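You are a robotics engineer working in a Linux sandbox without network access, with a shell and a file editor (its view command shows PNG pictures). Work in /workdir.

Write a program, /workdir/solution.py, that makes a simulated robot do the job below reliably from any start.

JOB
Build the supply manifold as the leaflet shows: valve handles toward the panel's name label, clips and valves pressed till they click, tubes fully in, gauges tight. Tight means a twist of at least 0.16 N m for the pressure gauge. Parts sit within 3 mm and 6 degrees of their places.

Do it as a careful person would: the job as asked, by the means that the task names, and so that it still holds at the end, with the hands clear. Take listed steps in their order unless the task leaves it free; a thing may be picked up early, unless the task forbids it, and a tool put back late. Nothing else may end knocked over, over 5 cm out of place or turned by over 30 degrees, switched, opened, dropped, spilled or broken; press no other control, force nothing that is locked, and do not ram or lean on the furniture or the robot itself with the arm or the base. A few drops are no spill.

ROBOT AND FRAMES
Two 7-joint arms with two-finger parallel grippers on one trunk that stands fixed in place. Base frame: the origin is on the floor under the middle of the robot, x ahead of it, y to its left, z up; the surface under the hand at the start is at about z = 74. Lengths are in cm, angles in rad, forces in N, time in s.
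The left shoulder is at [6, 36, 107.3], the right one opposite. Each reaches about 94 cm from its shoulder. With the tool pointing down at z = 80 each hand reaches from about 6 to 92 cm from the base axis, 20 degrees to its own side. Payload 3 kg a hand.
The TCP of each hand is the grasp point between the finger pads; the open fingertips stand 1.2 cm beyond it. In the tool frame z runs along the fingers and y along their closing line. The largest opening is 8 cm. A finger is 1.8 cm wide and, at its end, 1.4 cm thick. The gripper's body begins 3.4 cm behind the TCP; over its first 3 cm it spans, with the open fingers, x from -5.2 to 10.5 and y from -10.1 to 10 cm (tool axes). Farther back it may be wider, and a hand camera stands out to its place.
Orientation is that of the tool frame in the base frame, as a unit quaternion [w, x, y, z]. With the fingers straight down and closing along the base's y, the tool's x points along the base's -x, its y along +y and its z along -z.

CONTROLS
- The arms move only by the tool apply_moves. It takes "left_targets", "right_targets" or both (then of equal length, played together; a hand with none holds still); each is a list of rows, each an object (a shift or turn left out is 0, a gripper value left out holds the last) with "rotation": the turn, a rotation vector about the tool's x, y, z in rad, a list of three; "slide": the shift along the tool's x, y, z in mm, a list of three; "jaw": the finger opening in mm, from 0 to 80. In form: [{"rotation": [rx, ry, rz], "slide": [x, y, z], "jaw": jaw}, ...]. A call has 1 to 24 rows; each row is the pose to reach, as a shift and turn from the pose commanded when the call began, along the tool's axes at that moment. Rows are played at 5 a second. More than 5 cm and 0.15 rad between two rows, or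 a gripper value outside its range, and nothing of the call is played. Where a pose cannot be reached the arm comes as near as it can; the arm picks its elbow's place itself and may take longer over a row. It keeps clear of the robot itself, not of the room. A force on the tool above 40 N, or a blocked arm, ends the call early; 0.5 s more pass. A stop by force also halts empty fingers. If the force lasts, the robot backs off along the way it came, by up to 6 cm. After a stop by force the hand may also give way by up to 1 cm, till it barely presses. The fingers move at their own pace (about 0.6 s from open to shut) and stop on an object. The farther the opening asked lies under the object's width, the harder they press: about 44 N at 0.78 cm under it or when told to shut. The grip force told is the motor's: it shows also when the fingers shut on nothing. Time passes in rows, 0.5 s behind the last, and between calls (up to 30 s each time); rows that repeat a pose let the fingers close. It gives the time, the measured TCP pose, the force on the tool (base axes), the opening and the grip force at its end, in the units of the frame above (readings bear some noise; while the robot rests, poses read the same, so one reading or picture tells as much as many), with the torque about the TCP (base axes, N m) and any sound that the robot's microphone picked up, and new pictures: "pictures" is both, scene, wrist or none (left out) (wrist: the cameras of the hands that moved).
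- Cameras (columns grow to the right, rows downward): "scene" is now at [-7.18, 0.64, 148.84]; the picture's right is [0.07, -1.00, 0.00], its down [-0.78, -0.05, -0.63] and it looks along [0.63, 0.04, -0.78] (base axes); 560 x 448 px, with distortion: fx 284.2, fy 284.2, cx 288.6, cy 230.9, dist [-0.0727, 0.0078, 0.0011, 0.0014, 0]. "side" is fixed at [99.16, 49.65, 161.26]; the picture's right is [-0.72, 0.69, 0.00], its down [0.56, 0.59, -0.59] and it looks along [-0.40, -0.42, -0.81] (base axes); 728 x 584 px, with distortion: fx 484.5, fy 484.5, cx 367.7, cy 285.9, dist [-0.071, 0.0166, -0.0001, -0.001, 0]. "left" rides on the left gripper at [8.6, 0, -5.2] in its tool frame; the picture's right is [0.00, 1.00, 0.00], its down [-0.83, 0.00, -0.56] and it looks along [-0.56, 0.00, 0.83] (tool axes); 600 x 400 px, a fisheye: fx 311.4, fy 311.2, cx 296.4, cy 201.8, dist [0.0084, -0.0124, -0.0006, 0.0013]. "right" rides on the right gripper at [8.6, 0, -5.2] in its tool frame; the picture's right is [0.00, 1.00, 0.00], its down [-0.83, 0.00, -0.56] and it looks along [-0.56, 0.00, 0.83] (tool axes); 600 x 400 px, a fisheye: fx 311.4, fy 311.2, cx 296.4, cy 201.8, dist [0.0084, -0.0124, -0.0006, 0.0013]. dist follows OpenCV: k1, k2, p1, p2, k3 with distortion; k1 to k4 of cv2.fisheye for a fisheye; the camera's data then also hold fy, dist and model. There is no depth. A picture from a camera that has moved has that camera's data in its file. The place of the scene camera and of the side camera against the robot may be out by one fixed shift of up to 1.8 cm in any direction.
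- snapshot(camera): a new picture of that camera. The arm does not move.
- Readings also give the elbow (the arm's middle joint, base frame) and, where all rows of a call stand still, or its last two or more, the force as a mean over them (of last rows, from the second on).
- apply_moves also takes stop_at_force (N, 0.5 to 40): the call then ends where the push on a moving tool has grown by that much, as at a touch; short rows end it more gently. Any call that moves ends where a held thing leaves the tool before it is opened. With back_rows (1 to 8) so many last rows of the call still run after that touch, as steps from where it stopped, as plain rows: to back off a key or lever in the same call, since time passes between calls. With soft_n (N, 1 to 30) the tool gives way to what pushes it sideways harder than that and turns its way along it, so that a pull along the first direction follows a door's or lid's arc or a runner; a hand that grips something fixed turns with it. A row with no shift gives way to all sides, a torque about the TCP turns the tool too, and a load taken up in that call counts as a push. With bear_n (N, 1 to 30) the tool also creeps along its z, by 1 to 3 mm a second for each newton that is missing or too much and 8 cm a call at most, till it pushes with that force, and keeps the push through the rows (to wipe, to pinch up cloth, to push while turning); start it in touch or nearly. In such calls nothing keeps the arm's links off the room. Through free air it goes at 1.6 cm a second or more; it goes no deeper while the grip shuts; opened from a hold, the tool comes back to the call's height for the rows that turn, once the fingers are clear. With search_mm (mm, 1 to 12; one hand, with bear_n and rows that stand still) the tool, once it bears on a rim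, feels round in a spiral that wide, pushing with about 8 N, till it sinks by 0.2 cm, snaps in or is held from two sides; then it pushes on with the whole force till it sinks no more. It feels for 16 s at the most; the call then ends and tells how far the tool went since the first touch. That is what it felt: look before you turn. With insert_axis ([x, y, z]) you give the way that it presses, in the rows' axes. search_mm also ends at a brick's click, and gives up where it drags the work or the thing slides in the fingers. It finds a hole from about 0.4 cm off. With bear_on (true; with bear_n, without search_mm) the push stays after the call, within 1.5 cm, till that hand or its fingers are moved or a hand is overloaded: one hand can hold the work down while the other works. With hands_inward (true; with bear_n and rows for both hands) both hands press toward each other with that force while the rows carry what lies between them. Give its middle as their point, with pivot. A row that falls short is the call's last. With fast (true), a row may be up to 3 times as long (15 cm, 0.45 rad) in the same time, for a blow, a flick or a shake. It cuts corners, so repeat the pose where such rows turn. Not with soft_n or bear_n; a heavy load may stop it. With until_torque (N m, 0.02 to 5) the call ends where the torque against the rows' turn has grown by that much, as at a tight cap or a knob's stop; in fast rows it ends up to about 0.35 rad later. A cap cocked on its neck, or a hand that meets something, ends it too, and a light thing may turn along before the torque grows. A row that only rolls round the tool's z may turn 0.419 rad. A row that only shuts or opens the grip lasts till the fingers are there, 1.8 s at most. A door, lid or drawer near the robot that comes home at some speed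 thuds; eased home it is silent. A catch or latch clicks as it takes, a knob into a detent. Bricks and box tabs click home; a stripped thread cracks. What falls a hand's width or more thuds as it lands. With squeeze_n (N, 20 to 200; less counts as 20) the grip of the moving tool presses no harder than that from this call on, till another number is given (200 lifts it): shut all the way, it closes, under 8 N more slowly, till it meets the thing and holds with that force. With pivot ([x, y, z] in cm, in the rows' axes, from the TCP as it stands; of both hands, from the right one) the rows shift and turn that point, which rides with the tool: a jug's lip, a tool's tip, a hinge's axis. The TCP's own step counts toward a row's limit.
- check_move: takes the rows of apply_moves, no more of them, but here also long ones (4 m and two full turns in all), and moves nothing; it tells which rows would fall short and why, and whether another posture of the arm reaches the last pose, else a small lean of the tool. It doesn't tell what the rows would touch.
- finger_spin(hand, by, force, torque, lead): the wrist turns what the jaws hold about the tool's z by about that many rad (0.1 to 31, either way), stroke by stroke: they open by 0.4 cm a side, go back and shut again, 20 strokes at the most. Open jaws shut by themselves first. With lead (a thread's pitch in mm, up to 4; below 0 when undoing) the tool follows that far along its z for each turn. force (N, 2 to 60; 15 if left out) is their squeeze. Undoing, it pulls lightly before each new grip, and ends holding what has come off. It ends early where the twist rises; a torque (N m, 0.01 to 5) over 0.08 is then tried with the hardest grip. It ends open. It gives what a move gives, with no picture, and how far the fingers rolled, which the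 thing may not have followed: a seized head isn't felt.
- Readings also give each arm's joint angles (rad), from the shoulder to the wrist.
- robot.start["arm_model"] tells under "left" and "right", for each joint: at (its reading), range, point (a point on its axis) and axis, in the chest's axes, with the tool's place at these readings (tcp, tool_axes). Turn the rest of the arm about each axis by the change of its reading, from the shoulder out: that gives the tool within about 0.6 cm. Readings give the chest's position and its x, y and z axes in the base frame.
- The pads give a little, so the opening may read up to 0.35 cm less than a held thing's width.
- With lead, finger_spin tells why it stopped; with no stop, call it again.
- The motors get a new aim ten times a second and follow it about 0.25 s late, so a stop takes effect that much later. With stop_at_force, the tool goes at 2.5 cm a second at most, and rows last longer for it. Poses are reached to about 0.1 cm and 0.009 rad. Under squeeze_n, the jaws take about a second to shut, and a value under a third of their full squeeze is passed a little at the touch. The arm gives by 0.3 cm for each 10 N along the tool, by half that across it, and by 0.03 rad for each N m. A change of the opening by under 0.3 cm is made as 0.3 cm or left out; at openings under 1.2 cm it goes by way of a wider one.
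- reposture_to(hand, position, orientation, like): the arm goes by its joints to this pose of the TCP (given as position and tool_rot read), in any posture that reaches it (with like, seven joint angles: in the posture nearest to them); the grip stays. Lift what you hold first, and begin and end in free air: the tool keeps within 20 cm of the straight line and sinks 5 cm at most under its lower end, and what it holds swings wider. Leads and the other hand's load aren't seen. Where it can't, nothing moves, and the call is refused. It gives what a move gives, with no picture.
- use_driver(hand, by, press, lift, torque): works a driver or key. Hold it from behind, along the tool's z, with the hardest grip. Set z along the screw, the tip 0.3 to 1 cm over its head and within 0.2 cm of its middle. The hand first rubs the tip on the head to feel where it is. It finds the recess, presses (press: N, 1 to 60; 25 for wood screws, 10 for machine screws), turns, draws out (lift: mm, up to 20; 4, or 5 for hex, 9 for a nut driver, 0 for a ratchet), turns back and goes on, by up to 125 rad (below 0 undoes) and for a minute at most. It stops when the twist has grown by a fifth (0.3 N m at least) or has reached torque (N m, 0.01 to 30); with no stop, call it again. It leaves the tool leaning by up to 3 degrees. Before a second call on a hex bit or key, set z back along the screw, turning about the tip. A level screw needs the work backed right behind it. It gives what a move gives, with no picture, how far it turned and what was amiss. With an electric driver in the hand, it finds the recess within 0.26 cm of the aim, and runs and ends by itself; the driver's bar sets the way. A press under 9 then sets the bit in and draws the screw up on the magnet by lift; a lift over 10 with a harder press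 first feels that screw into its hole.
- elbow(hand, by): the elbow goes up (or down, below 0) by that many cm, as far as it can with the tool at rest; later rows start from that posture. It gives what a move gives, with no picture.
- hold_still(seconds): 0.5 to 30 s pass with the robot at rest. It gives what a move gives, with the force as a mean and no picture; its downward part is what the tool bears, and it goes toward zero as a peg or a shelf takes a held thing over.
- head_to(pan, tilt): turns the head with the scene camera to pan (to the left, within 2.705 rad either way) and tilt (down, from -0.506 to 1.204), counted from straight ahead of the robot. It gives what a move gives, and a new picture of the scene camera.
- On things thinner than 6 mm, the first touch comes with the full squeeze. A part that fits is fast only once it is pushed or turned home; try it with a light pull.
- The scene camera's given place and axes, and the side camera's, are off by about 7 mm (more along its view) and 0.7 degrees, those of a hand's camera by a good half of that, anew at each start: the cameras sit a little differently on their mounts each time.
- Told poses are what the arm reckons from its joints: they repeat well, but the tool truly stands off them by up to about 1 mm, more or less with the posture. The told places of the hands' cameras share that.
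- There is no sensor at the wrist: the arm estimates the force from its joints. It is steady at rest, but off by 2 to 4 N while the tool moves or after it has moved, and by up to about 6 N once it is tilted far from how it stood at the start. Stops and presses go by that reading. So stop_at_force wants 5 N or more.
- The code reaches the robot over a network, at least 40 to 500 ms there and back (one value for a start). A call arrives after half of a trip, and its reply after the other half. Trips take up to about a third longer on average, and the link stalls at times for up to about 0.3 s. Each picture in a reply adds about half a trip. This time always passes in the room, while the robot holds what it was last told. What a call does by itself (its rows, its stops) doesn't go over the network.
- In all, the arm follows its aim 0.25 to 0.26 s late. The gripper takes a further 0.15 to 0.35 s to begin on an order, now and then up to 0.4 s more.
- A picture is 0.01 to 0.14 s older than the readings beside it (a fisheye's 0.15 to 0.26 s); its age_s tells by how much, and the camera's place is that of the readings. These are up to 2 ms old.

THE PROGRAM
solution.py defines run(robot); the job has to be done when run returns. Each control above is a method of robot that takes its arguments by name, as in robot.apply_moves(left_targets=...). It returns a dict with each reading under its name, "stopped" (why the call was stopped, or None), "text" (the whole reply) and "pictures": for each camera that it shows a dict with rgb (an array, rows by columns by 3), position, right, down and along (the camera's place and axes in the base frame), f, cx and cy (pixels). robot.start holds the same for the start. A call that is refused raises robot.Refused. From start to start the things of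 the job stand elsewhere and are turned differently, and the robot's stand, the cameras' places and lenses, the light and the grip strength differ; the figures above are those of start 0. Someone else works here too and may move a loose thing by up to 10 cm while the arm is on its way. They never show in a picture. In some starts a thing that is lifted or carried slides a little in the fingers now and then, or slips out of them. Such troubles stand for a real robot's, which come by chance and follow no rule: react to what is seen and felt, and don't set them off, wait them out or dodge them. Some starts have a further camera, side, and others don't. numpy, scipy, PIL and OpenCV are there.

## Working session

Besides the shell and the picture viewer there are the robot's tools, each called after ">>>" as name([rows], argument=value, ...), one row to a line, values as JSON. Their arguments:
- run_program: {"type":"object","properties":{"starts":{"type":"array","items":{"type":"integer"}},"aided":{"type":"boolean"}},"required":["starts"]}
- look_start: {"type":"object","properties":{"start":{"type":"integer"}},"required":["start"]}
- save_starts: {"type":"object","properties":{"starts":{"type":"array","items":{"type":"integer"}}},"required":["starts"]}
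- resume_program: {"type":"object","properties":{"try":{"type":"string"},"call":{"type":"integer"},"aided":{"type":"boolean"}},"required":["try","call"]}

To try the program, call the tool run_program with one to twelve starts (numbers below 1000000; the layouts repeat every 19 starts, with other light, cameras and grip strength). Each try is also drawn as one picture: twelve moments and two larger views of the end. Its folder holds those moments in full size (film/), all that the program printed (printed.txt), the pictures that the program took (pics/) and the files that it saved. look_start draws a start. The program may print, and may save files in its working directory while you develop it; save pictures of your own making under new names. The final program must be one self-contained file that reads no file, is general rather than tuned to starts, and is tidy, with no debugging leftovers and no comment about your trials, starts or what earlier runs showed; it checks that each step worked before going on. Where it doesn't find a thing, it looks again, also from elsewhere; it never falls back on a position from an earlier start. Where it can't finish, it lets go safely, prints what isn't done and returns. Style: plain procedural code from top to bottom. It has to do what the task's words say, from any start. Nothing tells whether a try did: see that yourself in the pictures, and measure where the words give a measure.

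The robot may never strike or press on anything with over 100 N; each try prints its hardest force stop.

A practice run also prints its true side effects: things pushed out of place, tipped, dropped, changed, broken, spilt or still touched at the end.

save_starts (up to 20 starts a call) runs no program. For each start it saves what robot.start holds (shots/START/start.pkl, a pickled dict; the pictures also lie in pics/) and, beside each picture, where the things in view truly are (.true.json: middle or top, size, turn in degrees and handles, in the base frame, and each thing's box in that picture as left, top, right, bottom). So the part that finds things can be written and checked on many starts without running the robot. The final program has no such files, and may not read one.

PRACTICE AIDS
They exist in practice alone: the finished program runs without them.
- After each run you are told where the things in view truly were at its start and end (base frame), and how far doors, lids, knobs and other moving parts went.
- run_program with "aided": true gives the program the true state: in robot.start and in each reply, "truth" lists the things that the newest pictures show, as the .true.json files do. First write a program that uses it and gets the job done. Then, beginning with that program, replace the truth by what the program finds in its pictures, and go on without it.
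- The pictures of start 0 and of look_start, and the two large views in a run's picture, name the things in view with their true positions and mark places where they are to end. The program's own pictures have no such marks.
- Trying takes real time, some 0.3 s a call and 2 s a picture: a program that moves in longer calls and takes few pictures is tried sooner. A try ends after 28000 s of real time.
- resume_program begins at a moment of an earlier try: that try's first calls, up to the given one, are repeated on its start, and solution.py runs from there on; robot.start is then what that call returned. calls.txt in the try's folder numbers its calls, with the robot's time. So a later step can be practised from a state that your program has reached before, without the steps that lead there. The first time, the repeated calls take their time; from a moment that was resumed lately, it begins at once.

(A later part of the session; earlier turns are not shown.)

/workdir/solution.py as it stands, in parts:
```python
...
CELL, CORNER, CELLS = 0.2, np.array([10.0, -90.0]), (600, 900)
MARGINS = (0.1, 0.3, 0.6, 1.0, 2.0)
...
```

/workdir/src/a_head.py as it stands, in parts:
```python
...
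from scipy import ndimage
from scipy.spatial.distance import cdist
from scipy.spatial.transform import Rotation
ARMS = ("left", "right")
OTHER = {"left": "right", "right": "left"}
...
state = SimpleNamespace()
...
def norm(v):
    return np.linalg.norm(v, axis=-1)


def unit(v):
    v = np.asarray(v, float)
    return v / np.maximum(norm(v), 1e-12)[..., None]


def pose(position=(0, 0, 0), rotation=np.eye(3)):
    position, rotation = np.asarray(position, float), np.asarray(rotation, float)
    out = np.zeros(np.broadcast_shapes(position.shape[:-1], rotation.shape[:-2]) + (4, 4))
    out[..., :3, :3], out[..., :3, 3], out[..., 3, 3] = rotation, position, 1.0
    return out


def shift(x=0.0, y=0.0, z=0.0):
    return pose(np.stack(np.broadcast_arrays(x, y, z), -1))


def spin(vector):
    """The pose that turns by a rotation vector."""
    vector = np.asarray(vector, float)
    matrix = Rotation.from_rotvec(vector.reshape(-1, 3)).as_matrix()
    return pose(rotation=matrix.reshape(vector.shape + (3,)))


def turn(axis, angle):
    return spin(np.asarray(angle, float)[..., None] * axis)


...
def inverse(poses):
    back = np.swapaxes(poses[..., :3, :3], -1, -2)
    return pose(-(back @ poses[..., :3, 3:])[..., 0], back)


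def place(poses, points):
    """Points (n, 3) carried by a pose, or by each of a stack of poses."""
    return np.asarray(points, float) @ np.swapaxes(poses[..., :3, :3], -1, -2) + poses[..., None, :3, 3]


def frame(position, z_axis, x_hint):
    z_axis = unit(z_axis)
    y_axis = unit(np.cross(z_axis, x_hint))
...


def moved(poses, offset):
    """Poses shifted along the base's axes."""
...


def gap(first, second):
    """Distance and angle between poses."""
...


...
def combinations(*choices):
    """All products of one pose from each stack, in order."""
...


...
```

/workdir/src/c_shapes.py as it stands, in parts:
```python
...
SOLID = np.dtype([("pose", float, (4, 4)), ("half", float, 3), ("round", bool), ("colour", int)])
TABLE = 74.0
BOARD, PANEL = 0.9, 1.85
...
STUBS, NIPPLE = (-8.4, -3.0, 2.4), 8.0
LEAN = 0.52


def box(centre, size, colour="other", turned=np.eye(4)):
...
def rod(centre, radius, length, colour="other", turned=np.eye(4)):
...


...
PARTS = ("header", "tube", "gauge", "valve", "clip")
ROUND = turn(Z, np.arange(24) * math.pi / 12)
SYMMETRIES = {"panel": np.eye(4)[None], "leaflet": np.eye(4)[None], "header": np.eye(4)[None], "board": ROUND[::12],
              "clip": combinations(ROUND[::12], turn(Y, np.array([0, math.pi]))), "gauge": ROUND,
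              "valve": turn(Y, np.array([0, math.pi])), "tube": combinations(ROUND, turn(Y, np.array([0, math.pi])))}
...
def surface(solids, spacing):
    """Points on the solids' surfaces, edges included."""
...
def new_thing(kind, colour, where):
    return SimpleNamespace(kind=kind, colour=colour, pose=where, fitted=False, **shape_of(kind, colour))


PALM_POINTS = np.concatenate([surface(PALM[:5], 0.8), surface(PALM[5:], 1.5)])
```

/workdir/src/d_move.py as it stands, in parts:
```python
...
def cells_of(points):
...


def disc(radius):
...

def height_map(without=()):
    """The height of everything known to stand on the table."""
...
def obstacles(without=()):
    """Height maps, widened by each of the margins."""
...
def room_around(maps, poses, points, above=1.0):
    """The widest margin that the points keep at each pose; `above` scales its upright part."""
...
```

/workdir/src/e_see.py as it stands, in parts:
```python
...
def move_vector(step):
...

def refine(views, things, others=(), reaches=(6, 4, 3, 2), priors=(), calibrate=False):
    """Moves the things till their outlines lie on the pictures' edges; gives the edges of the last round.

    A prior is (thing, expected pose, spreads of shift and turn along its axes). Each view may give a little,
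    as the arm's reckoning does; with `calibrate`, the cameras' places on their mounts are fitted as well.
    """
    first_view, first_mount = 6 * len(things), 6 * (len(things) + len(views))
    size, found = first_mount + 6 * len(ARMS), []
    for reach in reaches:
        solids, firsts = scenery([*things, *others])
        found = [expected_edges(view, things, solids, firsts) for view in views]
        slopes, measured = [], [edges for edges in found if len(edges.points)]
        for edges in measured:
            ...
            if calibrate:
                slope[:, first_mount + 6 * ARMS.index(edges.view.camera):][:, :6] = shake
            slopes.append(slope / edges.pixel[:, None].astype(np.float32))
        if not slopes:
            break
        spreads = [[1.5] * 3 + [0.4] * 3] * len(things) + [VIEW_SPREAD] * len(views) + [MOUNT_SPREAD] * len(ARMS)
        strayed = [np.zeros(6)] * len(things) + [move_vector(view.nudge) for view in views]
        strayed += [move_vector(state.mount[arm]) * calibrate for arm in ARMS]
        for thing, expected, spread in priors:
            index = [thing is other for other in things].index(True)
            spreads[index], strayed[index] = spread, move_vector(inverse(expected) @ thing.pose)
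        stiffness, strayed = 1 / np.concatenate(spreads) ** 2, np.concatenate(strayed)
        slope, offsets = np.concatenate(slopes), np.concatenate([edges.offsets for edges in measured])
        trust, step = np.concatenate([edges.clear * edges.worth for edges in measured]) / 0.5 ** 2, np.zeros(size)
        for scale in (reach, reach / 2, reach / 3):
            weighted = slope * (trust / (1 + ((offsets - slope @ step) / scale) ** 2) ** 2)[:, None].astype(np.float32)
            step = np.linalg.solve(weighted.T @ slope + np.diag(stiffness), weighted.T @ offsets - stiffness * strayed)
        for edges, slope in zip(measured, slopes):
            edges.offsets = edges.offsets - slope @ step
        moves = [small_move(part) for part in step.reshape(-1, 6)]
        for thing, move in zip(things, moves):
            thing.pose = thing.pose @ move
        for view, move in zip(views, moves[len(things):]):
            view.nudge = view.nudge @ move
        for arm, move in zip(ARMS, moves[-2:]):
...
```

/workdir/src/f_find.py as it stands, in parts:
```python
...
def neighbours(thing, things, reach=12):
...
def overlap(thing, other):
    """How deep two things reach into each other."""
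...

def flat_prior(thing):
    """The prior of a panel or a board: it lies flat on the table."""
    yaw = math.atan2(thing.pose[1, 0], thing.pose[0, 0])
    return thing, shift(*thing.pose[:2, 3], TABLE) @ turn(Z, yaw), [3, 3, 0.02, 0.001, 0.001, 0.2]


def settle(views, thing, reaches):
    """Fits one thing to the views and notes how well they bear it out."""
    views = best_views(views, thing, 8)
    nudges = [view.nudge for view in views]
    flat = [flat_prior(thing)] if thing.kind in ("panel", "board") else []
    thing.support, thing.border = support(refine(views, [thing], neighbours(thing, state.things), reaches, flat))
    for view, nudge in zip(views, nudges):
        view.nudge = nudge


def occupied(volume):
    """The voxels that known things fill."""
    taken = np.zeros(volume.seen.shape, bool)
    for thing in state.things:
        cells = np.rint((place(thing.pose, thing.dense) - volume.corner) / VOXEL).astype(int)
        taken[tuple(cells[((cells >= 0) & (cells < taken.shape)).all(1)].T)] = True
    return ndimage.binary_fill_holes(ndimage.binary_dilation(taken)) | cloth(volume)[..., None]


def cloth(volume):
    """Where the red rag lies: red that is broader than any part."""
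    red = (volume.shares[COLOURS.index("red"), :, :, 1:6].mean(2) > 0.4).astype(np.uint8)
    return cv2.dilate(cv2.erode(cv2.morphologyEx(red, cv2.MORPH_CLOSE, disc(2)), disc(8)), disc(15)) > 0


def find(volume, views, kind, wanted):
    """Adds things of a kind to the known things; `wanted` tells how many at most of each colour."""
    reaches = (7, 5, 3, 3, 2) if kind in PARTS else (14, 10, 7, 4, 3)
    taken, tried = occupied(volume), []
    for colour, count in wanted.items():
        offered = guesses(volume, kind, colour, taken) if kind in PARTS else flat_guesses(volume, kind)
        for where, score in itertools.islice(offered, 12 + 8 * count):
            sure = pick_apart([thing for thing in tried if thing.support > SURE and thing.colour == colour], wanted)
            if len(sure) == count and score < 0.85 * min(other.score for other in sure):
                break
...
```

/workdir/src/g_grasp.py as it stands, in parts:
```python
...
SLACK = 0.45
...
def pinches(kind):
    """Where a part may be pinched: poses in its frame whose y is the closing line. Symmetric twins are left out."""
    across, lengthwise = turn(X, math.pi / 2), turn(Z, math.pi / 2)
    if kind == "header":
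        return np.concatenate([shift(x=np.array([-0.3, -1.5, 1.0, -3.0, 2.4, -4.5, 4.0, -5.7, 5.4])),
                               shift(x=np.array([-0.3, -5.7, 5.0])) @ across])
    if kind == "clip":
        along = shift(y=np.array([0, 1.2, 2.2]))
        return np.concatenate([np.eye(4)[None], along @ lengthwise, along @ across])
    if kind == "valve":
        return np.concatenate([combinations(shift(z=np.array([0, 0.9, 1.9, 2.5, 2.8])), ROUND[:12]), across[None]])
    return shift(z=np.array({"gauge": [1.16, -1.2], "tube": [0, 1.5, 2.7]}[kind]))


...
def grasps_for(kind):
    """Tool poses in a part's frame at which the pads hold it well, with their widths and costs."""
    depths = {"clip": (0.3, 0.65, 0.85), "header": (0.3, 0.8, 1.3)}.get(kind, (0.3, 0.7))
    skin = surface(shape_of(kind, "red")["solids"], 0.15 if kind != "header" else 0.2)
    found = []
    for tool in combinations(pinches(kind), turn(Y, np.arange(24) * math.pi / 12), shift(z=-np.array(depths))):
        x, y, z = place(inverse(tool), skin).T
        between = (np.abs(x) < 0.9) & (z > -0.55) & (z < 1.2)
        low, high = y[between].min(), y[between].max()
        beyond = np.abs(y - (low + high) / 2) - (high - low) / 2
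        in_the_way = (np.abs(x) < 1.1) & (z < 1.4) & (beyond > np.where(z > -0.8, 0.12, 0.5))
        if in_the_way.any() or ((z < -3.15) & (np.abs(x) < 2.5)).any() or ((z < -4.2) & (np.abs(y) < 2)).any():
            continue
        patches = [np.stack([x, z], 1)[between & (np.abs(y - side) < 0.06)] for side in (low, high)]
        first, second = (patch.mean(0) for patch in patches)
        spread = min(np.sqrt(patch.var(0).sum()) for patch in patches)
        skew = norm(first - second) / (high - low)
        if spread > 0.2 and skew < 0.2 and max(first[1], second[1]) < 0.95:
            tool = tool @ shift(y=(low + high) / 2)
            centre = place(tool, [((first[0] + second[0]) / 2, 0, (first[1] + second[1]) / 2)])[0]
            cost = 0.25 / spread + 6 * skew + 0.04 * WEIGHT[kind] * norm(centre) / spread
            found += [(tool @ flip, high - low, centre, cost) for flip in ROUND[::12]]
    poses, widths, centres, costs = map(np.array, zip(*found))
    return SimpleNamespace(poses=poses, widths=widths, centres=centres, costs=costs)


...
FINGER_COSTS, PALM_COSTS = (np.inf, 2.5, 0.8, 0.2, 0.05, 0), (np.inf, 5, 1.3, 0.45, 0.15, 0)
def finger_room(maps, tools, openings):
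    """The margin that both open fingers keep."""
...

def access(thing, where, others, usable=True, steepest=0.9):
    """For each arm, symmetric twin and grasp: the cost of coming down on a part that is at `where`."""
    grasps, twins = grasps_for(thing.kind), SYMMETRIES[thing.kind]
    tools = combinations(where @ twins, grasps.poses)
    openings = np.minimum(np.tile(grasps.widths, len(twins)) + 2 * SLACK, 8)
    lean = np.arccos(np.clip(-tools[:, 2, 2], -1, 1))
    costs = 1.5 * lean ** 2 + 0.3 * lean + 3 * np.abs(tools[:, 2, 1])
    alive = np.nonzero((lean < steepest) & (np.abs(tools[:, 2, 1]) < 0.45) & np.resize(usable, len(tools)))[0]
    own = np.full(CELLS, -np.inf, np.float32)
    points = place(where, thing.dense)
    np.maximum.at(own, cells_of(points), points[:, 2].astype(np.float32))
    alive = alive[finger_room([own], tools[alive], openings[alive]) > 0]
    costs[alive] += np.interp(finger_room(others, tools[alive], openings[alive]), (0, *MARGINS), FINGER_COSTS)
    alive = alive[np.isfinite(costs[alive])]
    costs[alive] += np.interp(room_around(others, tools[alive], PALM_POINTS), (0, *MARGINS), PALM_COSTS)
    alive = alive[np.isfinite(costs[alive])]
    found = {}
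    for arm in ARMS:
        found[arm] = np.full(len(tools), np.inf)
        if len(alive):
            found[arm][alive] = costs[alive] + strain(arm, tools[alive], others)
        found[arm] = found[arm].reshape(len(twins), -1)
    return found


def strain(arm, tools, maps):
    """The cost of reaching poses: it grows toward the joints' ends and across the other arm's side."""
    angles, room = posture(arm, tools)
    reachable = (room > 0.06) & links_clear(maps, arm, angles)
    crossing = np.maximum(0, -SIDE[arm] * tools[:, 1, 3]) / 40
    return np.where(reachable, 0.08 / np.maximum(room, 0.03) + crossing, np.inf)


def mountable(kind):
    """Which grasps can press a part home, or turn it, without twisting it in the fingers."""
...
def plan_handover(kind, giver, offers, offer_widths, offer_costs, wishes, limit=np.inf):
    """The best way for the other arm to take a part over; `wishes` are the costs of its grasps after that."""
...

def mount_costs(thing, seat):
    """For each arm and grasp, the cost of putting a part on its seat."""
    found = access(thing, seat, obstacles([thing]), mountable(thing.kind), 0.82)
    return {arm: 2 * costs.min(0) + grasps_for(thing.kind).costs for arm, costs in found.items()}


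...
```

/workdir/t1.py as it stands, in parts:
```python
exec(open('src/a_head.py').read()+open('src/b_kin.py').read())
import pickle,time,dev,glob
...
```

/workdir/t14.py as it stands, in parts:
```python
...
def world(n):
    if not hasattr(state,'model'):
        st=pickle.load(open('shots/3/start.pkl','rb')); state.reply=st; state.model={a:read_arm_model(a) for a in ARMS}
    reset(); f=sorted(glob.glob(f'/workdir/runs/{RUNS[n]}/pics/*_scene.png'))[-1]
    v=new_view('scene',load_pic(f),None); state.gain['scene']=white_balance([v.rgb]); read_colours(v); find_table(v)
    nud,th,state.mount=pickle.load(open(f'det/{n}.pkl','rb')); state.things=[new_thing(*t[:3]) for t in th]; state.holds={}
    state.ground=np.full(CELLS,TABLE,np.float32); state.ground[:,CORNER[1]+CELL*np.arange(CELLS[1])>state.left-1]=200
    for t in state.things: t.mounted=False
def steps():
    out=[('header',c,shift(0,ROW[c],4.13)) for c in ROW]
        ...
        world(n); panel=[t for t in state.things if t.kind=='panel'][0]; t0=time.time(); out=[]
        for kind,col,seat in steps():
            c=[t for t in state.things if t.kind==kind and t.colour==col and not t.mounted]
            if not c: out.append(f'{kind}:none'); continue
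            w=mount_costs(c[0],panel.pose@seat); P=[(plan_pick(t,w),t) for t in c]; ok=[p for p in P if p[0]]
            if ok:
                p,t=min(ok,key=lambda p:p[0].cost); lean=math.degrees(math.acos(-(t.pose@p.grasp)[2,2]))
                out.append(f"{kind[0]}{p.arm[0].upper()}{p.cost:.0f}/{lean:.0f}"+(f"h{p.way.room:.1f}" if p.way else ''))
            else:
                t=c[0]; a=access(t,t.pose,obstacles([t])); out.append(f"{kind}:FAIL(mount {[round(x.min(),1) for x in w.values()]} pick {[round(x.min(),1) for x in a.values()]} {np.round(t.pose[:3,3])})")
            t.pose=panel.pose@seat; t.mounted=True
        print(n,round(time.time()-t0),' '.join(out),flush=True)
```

View /workdir/v/a.png

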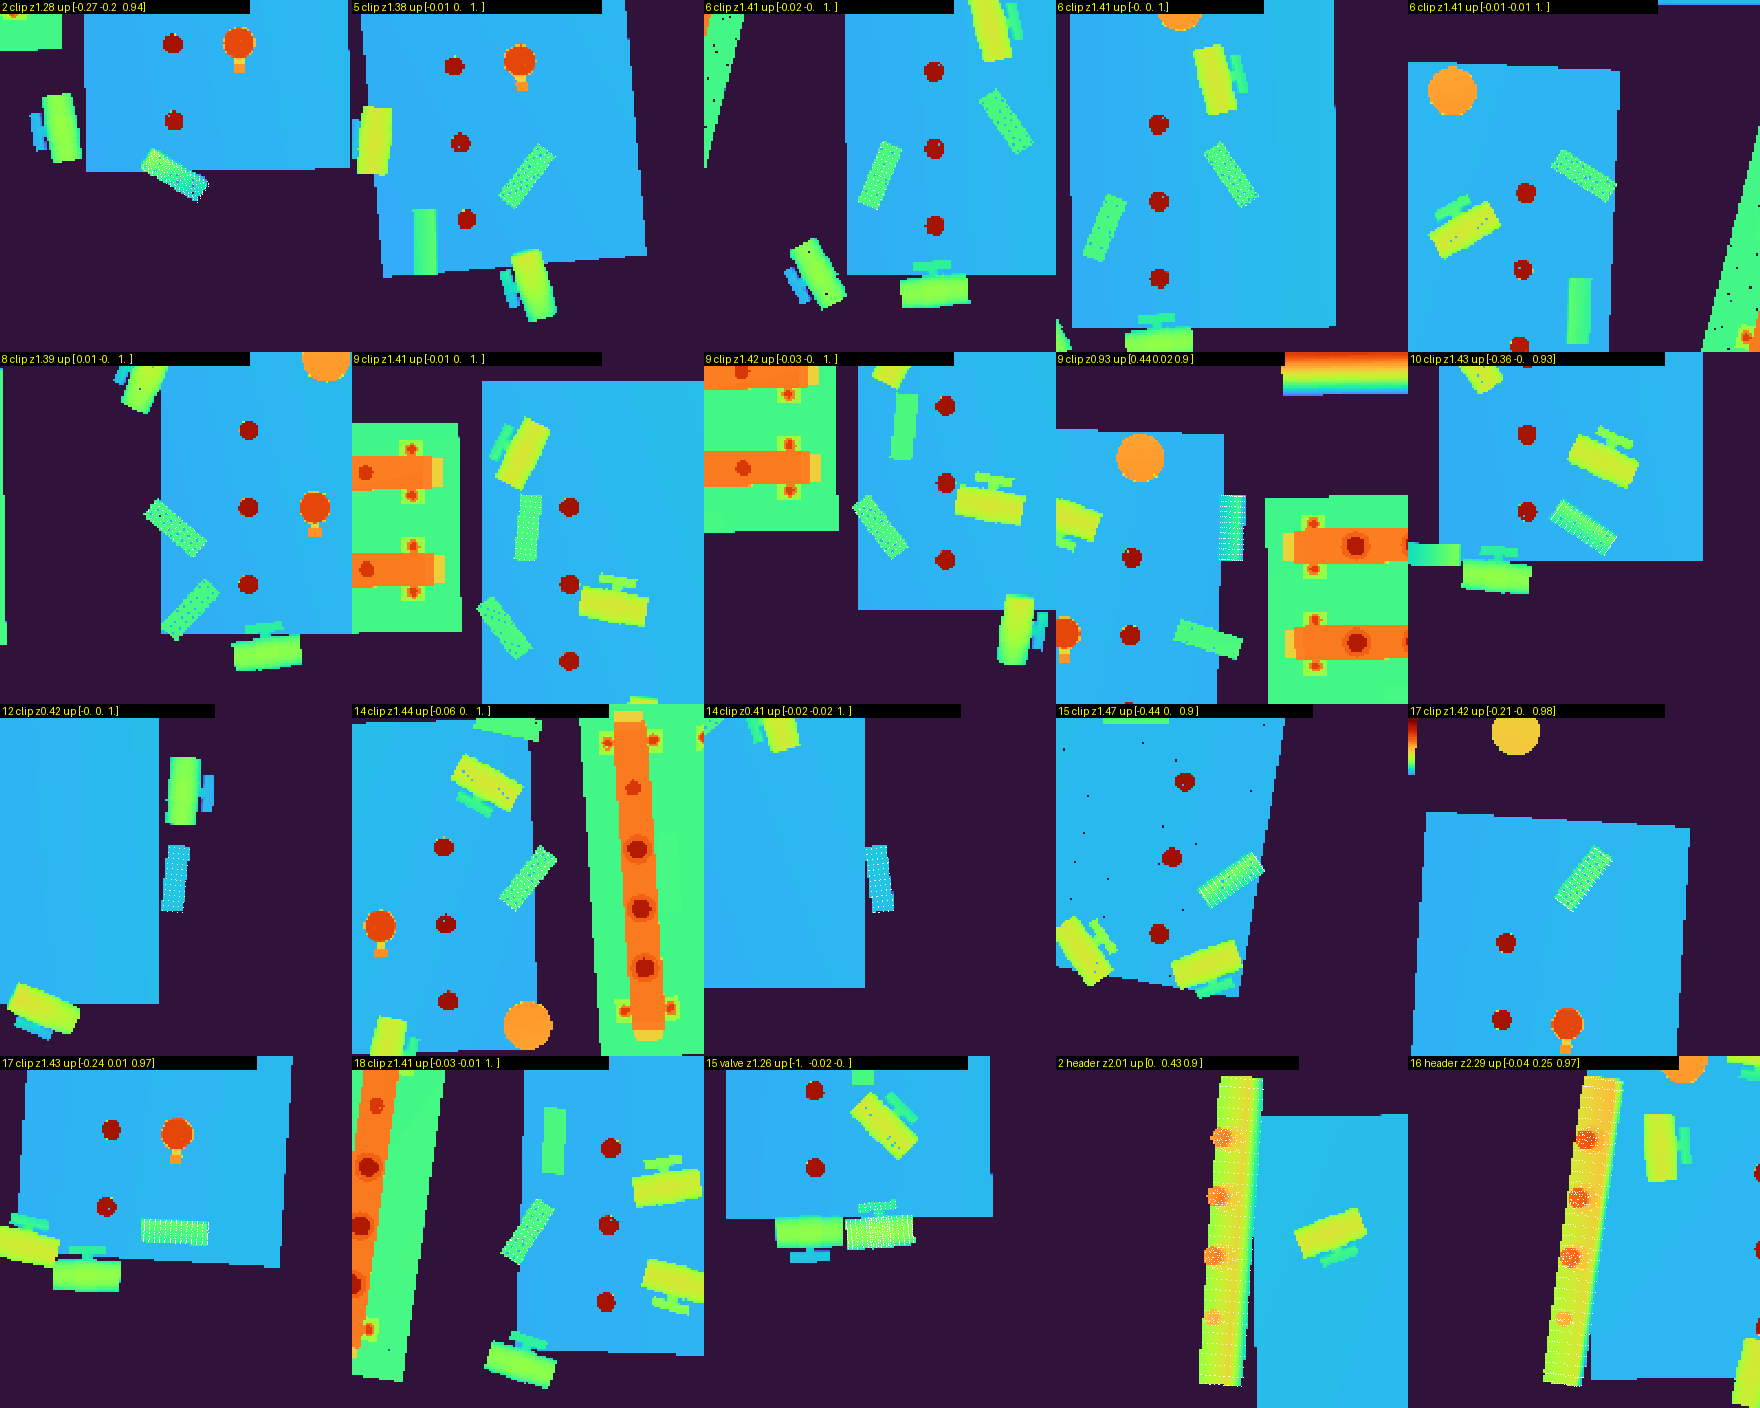

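```bash
cd /workdir && python3 - <<'E'
s=open('src/e_see.py').read()
s=s.replace('''    A prior is (thing, expected pose, spreads of shift and turn along its axes). Each view may give a little,
    as the arm's reckoning does; with `calibrate`, the cameras' places on their mounts are fitted as well.''','''    Each view may give a little, as the arm's reckoning does; with `calibrate`, the cameras' places on their
    mounts are fitted as well.''')
s=s.replace('''        for thing, expected, spread in priors:
            index = [thing is other for other in things].index(True)
            spreads[index], strayed[index] = spread, move_vector(inverse(expected) @ thing.pose)
        stiffness, strayed = 1 / np.concatenate(spreads) ** 2, np.concatenate(strayed)
''','''        blocks = [np.diag(1 / np.square(spread)) for spread in spreads]
        for thing, expected, block in priors:
            index = [thing is other for other in things].index(True)
            blocks[index], strayed[index] = block, move_vector(inverse(expected) @ thing.pose)
        stiffness, strayed = block_diag(*blocks), np.concatenate(strayed)
''')
s=s.replace("weighted.T @ slope + np.diag(stiffness), weighted.T @ offsets - stiffness * strayed","weighted.T @ slope + stiffness, weighted.T @ offsets - stiffness @ strayed")
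s=s.replace('''def refine(views''','''def prior(thing, expected, about, spreads):
    """The belief that a thing is at a pose, give or take shifts and turns along the axes of the pose `about`."""
    seen = inverse(about) @ expected
    turned = seen[:3, :3]
    carry = np.block([[turned, np.cross(seen[:3, 3], turned.T).T], [np.zeros((3, 3)), turned]])
    return thing, expected, carry.T @ np.diag(1 / np.square(spreads)) @ carry


def refine(views''')
open('src/e_see.py','w').write(s)
s=open('src/a_head.py').read().replace("from scipy.spatial.distance","from scipy.linalg import block_diag\nfrom scipy.spatial.distance"); open('src/a_head.py','w').write(s)
s=open('src/f_find.py').read()
a=s.index('def flat_prior'); b=s.index('def settle')
s=s[:a]+'''def flat_prior(thing):
    """The prior of a panel or a board: it lies flat on the table."""
    flat = shift(*thing.pose[:2, 3], TABLE) @ turn(Z, math.atan2(thing.pose[1, 0], thing.pose[0, 0]))
    return prior(thing, flat, flat, [3, 3, 0.02, 0.001, 0.001, 0.2])


def swing_to(axis, goal):
    """The least turn that takes an axis to a direction."""
    across = np.cross(axis, goal)
    return spin(unit(across) * math.atan2(norm(across), axis @ goal))


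def levelled(thing, where):
    """The turn nearest to `where` in which a part rests on level ground."""
    turned = pose(rotation=where[:3, :3])
    axis = turned[:3, 2] if thing.kind in ("valve", "tube", "gauge") else turned[:3, np.abs(turned[2, :3]).argmax()]
    if abs(axis[2]) > 0.75 or thing.kind in ("clip", "header"):
        return swing_to(axis, np.sign(axis[2]) * Z) @ turned
    return turned if thing.kind == "gauge" else swing_to(axis, unit(axis * [1, 1, 0])) @ turned


def resting_prior(thing, give=0.5):
    """The prior of a loose part; where the ground under it is level, it rests squarely on that."""
    points, centre = place(thing.pose, thing.dense), thing.pose[:3, 3]
    under = floor_map()[cells_of(points)]
    leaning = any(other.kind in PARTS and overlap(thing, other) > -0.15 for other in neighbours(thing, state.things, 0))
    if leaning or under[norm(points[:, :2] - centre[:2]) < 0.5].min() < under.max() - 0.05 and not on_peg(thing):
        lifted = moved(thing.pose, Z * np.clip((under - points[:, 2]).max() - 0.1, 0, 0.3))
        return prior(thing, lifted, shift(*centre), [give, give, 0.2] + [0.15] * 3)
    turned, ground = levelled(thing, thing.pose), TABLE + BOARD if on_peg(thing) else under.max()
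    body = thing.dense[thing.dense[:, 1] > -1.4] if thing.kind == "valve" else thing.dense
    flat = moved(turned, np.append(centre[:2], ground - place(turned, body)[:, 2].min()))
    if thing.kind in ("valve", "tube", "gauge") and abs(flat[2, 2]) < 0.75:
        return prior(thing, flat, frame(flat[:3, 3], Z, flat[:3, 2]), [give, give, 0.04, 0.3, 0.02, 0.2])
    return prior(thing, flat, shift(*flat[:3, 3]), [give, give, 0.02, 0.004, 0.004, 0.2])


def on_peg(thing):
    upright = thing.kind in ("valve", "tube", "gauge") and abs(thing.pose[2, 2]) > 0.95
    return upright and any(norm(peg - thing.pose[:2, 3]) < 0.6 for peg in state.pegs)


def floor_map():
    """The height of what the parts lie on."""
    return height_map([thing for thing in state.things if thing.kind in PARTS and not thing.mounted])


def mark_pegs():
    """Enters the boards' pegs in the ground; the parts that stand on them tell which way round a board lies."""
    standing = [thing.pose[:2, 3] for thing in state.things if thing.kind == "tube"]
    for board in (thing for thing in state.things if thing.kind == "board" and standing):
        ways = [place(board.pose, PEGS * [across, along, 1])[:, :2] for across in (1, -1) for along in (1, -1)]
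        state.pegs += list(max(ways, key=lambda pegs: (cdist(pegs, standing) < 0.8).sum()))
    for peg in state.pegs:
        points = surface(np.array([rod((*peg, TABLE + BOARD), 0.65, 2 * PEG)], SOLID), CELL / 2)
        np.maximum.at(state.ground, cells_of(points), points[:, 2].astype(np.float32))


'''+s[b:]
open('src/f_find.py','w').write(s)
s=open('src/c_shapes.py').read()
s=s.replace("LEAN = 0.52\n","LEAN = 0.52\nPEG, PEGS = 0.45, np.array([(x, y, 0) for x in (4, -2) for y in (-10.5, -3.5, 3.5)] + [(-0.4, 11, 0)])\n")
s=s.replace("fitted=False","mounted=False")
open('src/c_shapes.py','w').write(s)

s=open('src/g_grasp.py').read()
s=s.replace("np.concatenate([np.eye(4)[None], along @ lengthwise, along @ across])","np.concatenate([shift(x=np.array([0, 0.45, 0.8])), along @ lengthwise, along @ across])")
s=s.replace("np.where(z > -0.8, 0.12, 0.5)","np.where(z > -0.8, 0.12, 0.3)")
a=s.index('def access('); b=s.index('def strain')
s=s[:a]+'''def hand_costs(tools, widths, maps, steepest=0.9):
    """For each arm: the cost of having the open hand at each pose, and of the last stretch there along its z."""
    openings = np.minimum(widths + 2 * SLACK, 8)
    lean = np.arccos(np.clip(-tools[:, 2, 2], -1, 1))
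    costs = 1.5 * lean ** 2 + 0.3 * lean + 3 * np.abs(tools[:, 2, 1])
    alive = np.nonzero((lean < steepest) & (np.abs(tools[:, 2, 1]) < 0.55) & (widths > 0))[0]
    for back, share in ((0, 1.0), (2, 0.1), (4, 0.1)):
        there = tools[alive] @ shift(z=-back)
        fingers = np.interp(finger_room(maps, there, openings[alive]), (0, *MARGINS), FINGER_COSTS)
        alive, there, fingers = (part[np.isfinite(fingers)] for part in (alive, there, fingers))
        costs[alive] += share * (fingers + np.interp(room_around(maps, there, PALM_POINTS), (0, *MARGINS), PALM_COSTS))
        alive = alive[np.isfinite(costs[alive])]
    found = {arm: np.full(len(tools), np.inf) for arm in ARMS}
    for arm in ARMS if len(alive) else ():
        found[arm][alive] = costs[alive] + strain(arm, tools[alive], maps)
    return found


def access(thing, where, usable=True, without=()):
    """For each arm, symmetric twin and grasp: the cost of the hand's place, with the part at `where`."""
    grasps, twins = grasps_for(thing.kind), SYMMETRIES[thing.kind]
    found = hand_costs(combinations(where @ twins, grasps.poses), np.tile(grasps.widths * usable, len(twins)),
                       obstacles([thing, *without]))
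    return {arm: costs.reshape(len(twins), -1) for arm, costs in found.items()}


'''+s[b:]
a=s.index('def mount_costs')
s=s[:a]+'''def wishes_for(thing, goal, mounting):
    """For each arm and grasp, the cost of bringing a part to its goal."""
    found = access(thing, goal, mountable(thing.kind) if mounting else True)
    return {arm: (2 if mounting else 1) * costs.min(0) + grasps_for(thing.kind).costs for arm, costs in found.items()}


def plan_pick(kind, picks, wishes):
    """The arm and the grasp with which to pick a part up, with a handover only where that is needed."""
    grasps, plans = grasps_for(kind), []
    for arm, costs in picks.items():
        twin, index = np.unravel_index((costs + wishes[arm]).argmin(), costs.shape)
        plans.append((costs[twin, index] + wishes[arm][index], arm, twin, index, None))
    for arm, costs in picks.items():
        limit = min(plan[0] for plan in plans) - HANDOVER_COST
        way = plan_handover(kind, arm, grasps.poses, grasps.widths, costs.min(0) + grasps.costs, wishes[OTHER[arm]], limit)
        if way:
            plans.append((way.cost + HANDOVER_COST, arm, costs[:, way.offer].argmin(), way.offer, way))
    cost, arm, twin, index, way = min(plans, key=lambda plan: plan[0])
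    return SimpleNamespace(cost=cost, arm=arm, grasp=SYMMETRIES[kind][twin] @ grasps.poses[index],
                           width=grasps.widths[index], way=way)


HANDOVER_COST, DETOUR_COST = 3.5, 3.0


def parking_poses(thing, turns):
    """Poses at which a part, turned one of these ways, could be set down on level ground; the roomiest first."""
    heights = height_map([thing])
    highest, lowest = cv2.dilate(heights, disc(6)), cv2.erode(heights, disc(6))
    spots = np.stack(np.meshgrid(state.front + np.arange(6, 50, 1.5), np.arange(state.right + 8, state.left - 8, 1.5)), -1)
    spots = np.pad(spots.reshape(-1, 2), ((0, 0), (0, 1)))
    tall, low = (ndimage.distance_transform_edt(heights < TABLE + level)[cells_of(spots)] * CELL for level in (4.5, 1.5))
    reach = norm(spots[:, None, :2] - [model.points[0, :2] for model in state.model.values()])
    costs = (0.5 * np.maximum(13 - tall, 0) + 0.5 * np.maximum(7 - low, 0) + 0.2 * np.maximum(reach.min(1) - 66, 0)
             + 0.015 * reach.max(1) + 0.3 * np.maximum(state.front + 11 - spots[:, 0], 0))
    poses = []
    for turned in combinations(ROUND[::3], turns):
        points = place(turned, thing.points)
        cells = cells_of(spots[:, None] + points[::1 + len(points) // 60])
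        level = (highest[cells].max(1) - lowest[cells].min(1) < 0.05) & (heights[cells_of(spots)] < TABLE + 1)
        level &= spots[:, 0] + points[:, 0].min() > state.front + 3
        poses.append((moved(turned, spots + Z * (heights[cells_of(spots)] - points[:, 2].min())[:, None])[level], costs[level]))
    poses, costs = map(np.concatenate, zip(*poses))
    order = np.argsort(costs + np.random.default_rng(0).uniform(0, 0.05, len(costs)))
    return poses[order], costs[order]


def lying_turn(thing, where):
    """How a part that is turned like `where` comes to lie on level ground; a valve rolls onto its handle."""
    turned = levelled(thing, where)
    if thing.kind == "valve" and abs(turned[2, 2]) < 0.5:
        rolls = turned @ turn(Z, np.arange(0, 1.8, 0.02)[:, None] * [1, -1]).reshape(-1, 4, 4)
        return rolls[np.abs(rolls[:, 2, 1] - 0.36).argsort(kind="stable")[:4].min()]
    return turned


def plan_parking(thing, picks, wishes=None, away_from=None):
    """A pick and a free place for a part, from which it can go on as wished."""
    upright = [np.eye(4)] if wishes else []
    poses, costs = parking_poses(thing, [lying_turn(thing, thing.pose)] + upright)
    if away_from is not None:
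        costs = costs + np.maximum(17 - norm(poses[:, :2, 3] - away_from[:2]), 0)
    best = SimpleNamespace(cost=np.inf)
    for _ in range(14 if any(np.isfinite(cost).any() for cost in picks.values()) and len(poses) else 0):
        spot, crowding = poses[costs.argmin()], costs.min()
        near = norm(poses[:, :2, 3] - spot[:2, 3]) < 9
        costs = costs + near * (0.3 + 1.2 * (np.abs(poses[:, 2, :3] - spot[2, :3]).max(1) < 0.1) + 9 * (gap(poses, spot)[1] < 0.3))
        onward = plan_pick(thing.kind, access(thing, spot), wishes).cost if wishes else 0.3 * crowding
        if onward < best.cost:
            plan = plan_pick(thing.kind, picks, wishes_for(thing, spot, False))
            plan.cost, plan.thing, plan.goal, plan.mounting = plan.cost + onward + DETOUR_COST, thing, spot, False
            best = min(best, plan, key=lambda plan: plan.cost)
        if best.cost < 14 - 6 * (not wishes):
            break
    return best


def plan_clearing(thing, wishes):
    """A plan to set aside a loose part that stands in the hand's way to this one."""
    near = [other for other in neighbours(thing, state.things, 6) if other.kind in PARTS and not other.mounted]
    near = sorted(near, key=lambda other: norm(other.pose[:2, 3] - thing.pose[:2, 3]) - other.pose[2, 3])[:5]
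    best = SimpleNamespace(cost=np.inf)
    for count in (1, 2, 3):
        gains = [(min((costs + grasps_for(thing.kind).costs + np.minimum(wishes[arm], 5)).min() for arm, costs
                      in access(thing, thing.pose, without=group).items()), group)
                 for group in itertools.combinations(near, count) if best.cost > 4 + 6 * count]
        for onward, group in sorted(gains, key=lambda gain: gain[0])[:2]:
            for blocker in group if onward + 5 * count < best.cost else ():
                plan = plan_parking(blocker, access(blocker, blocker.pose), away_from=thing.pose[:3, 3])
                plan.cost += onward + 5 * (count - 1)
                best = min(best, plan, key=lambda plan: plan.cost)
    return best


def plan_step(candidates, seat):
    """The next pick toward getting one of the candidates onto the seat: straight there, or to a free place first."""
    wishes = wishes_for(candidates[0], seat, True)
    picks, plans = [access(thing, thing.pose) for thing in candidates], []
    for thing, own in zip(candidates, picks):
        plan = plan_pick(thing.kind, own, wishes)
        plan.thing, plan.goal, plan.mounting = thing, seat, True
        plans.append(plan)
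    for thing, own in zip(candidates, picks):
        if min(plan.cost for plan in plans) > (9 if plans[-1].cost > 14 or len(plans) == len(picks) else 14):
            plans.append(plan_parking(thing, own, wishes))
    for thing in candidates:
        if min(plan.cost for plan in plans) > (14 if len(plans) > 2 * len(picks) else 10):
            plans.append(plan_clearing(thing, wishes))
    return min(plans, key=lambda plan: plan.cost)
'''
open('src/g_grasp.py','w').write(s)

s=open('t14.py').read()
s=s.replace("    for t in state.things: t.mounted=False\n","""    state.pegs=[]; mark_pegs()
    for t in state.things:
        if t.kind in PARTS: t.pose=resting_prior(t)[1]
""")
a=s.index("        for kind,col,seat in steps():")
s=s[:a]+'''        for kind,col,seat in steps():
          for k in range(5):
            c=[t for t in state.things if t.kind==kind and t.colour==col and not t.mounted]
            p=plan_step(c,panel.pose@seat)
            if np.isfinite(p.cost):
                t=p.thing; lean=math.degrees(math.acos(-(t.pose@p.grasp)[2,2]))
                if p.cost>3: out.append(f"{t.kind[0]}{p.arm[0].upper()}{p.cost:.0f}/{lean:.0f}"+(f"h{p.way.room:.1f}" if p.way else '')+('' if p.mounting else f">({p.goal[0,3]:.0f},{p.goal[1,3]:.0f})"))
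                t.pose=p.goal; t.mounted=p.mounting
                if p.mounting: break
            else:
                t=c[0]; a=access(t,t.pose); out.append(f"{kind}:FAIL(pick {[round(x.min(),1) for x in a.values()]} {np.round(t.pose[:3,3])})")
                t.pose=panel.pose@seat; t.mounted=True; break
        print(n,f'{time.time()-t0:.0f}s',' '.join(out),flush=True)
'''
open('t14.py','w').write(s)
E
cat > allplan.sh <<'E'
export OMP_NUM_THREADS=1 OPENBLAS_NUM_THREADS=1; (python3 t14.py 0 1 2 3 4 5 6 7 8 9 > a.txt 2>&1 & python3 t14.py 10 11 12 13 14 15 16 17 18 >b.txt 2>&1; wait); cat a.txt; tail -n+2 b.txt
E
bash allplan.sh
```

```text
header 244 168 0.2; tube 216 216 0.0; gauge 132 4 0.0; valve 2768 2746 0.6; clip 1172 518 0.1; 
Traceback (most recent call last):
  File "/workdir/t14.py", line 29, in <module>
    t=p.thing; lean=math.degrees(math.acos(-(t.pose@p.grasp)[2,2]))
                                 ~~~~~~~~~^^^^^^^^^^^^^^^^^^^^^^^^
ValueError: math domain error
Traceback (most recent call last):
  File "/workdir/t14.py", line 29, in <module>
    t=p.thing; lean=math.degrees(math.acos(-(t.pose@p.grasp)[2,2]))
                                 ~~~~~~~~~^^^^^^^^^^^^^^^^^^^^^^^^
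ValueError: math domain error
```

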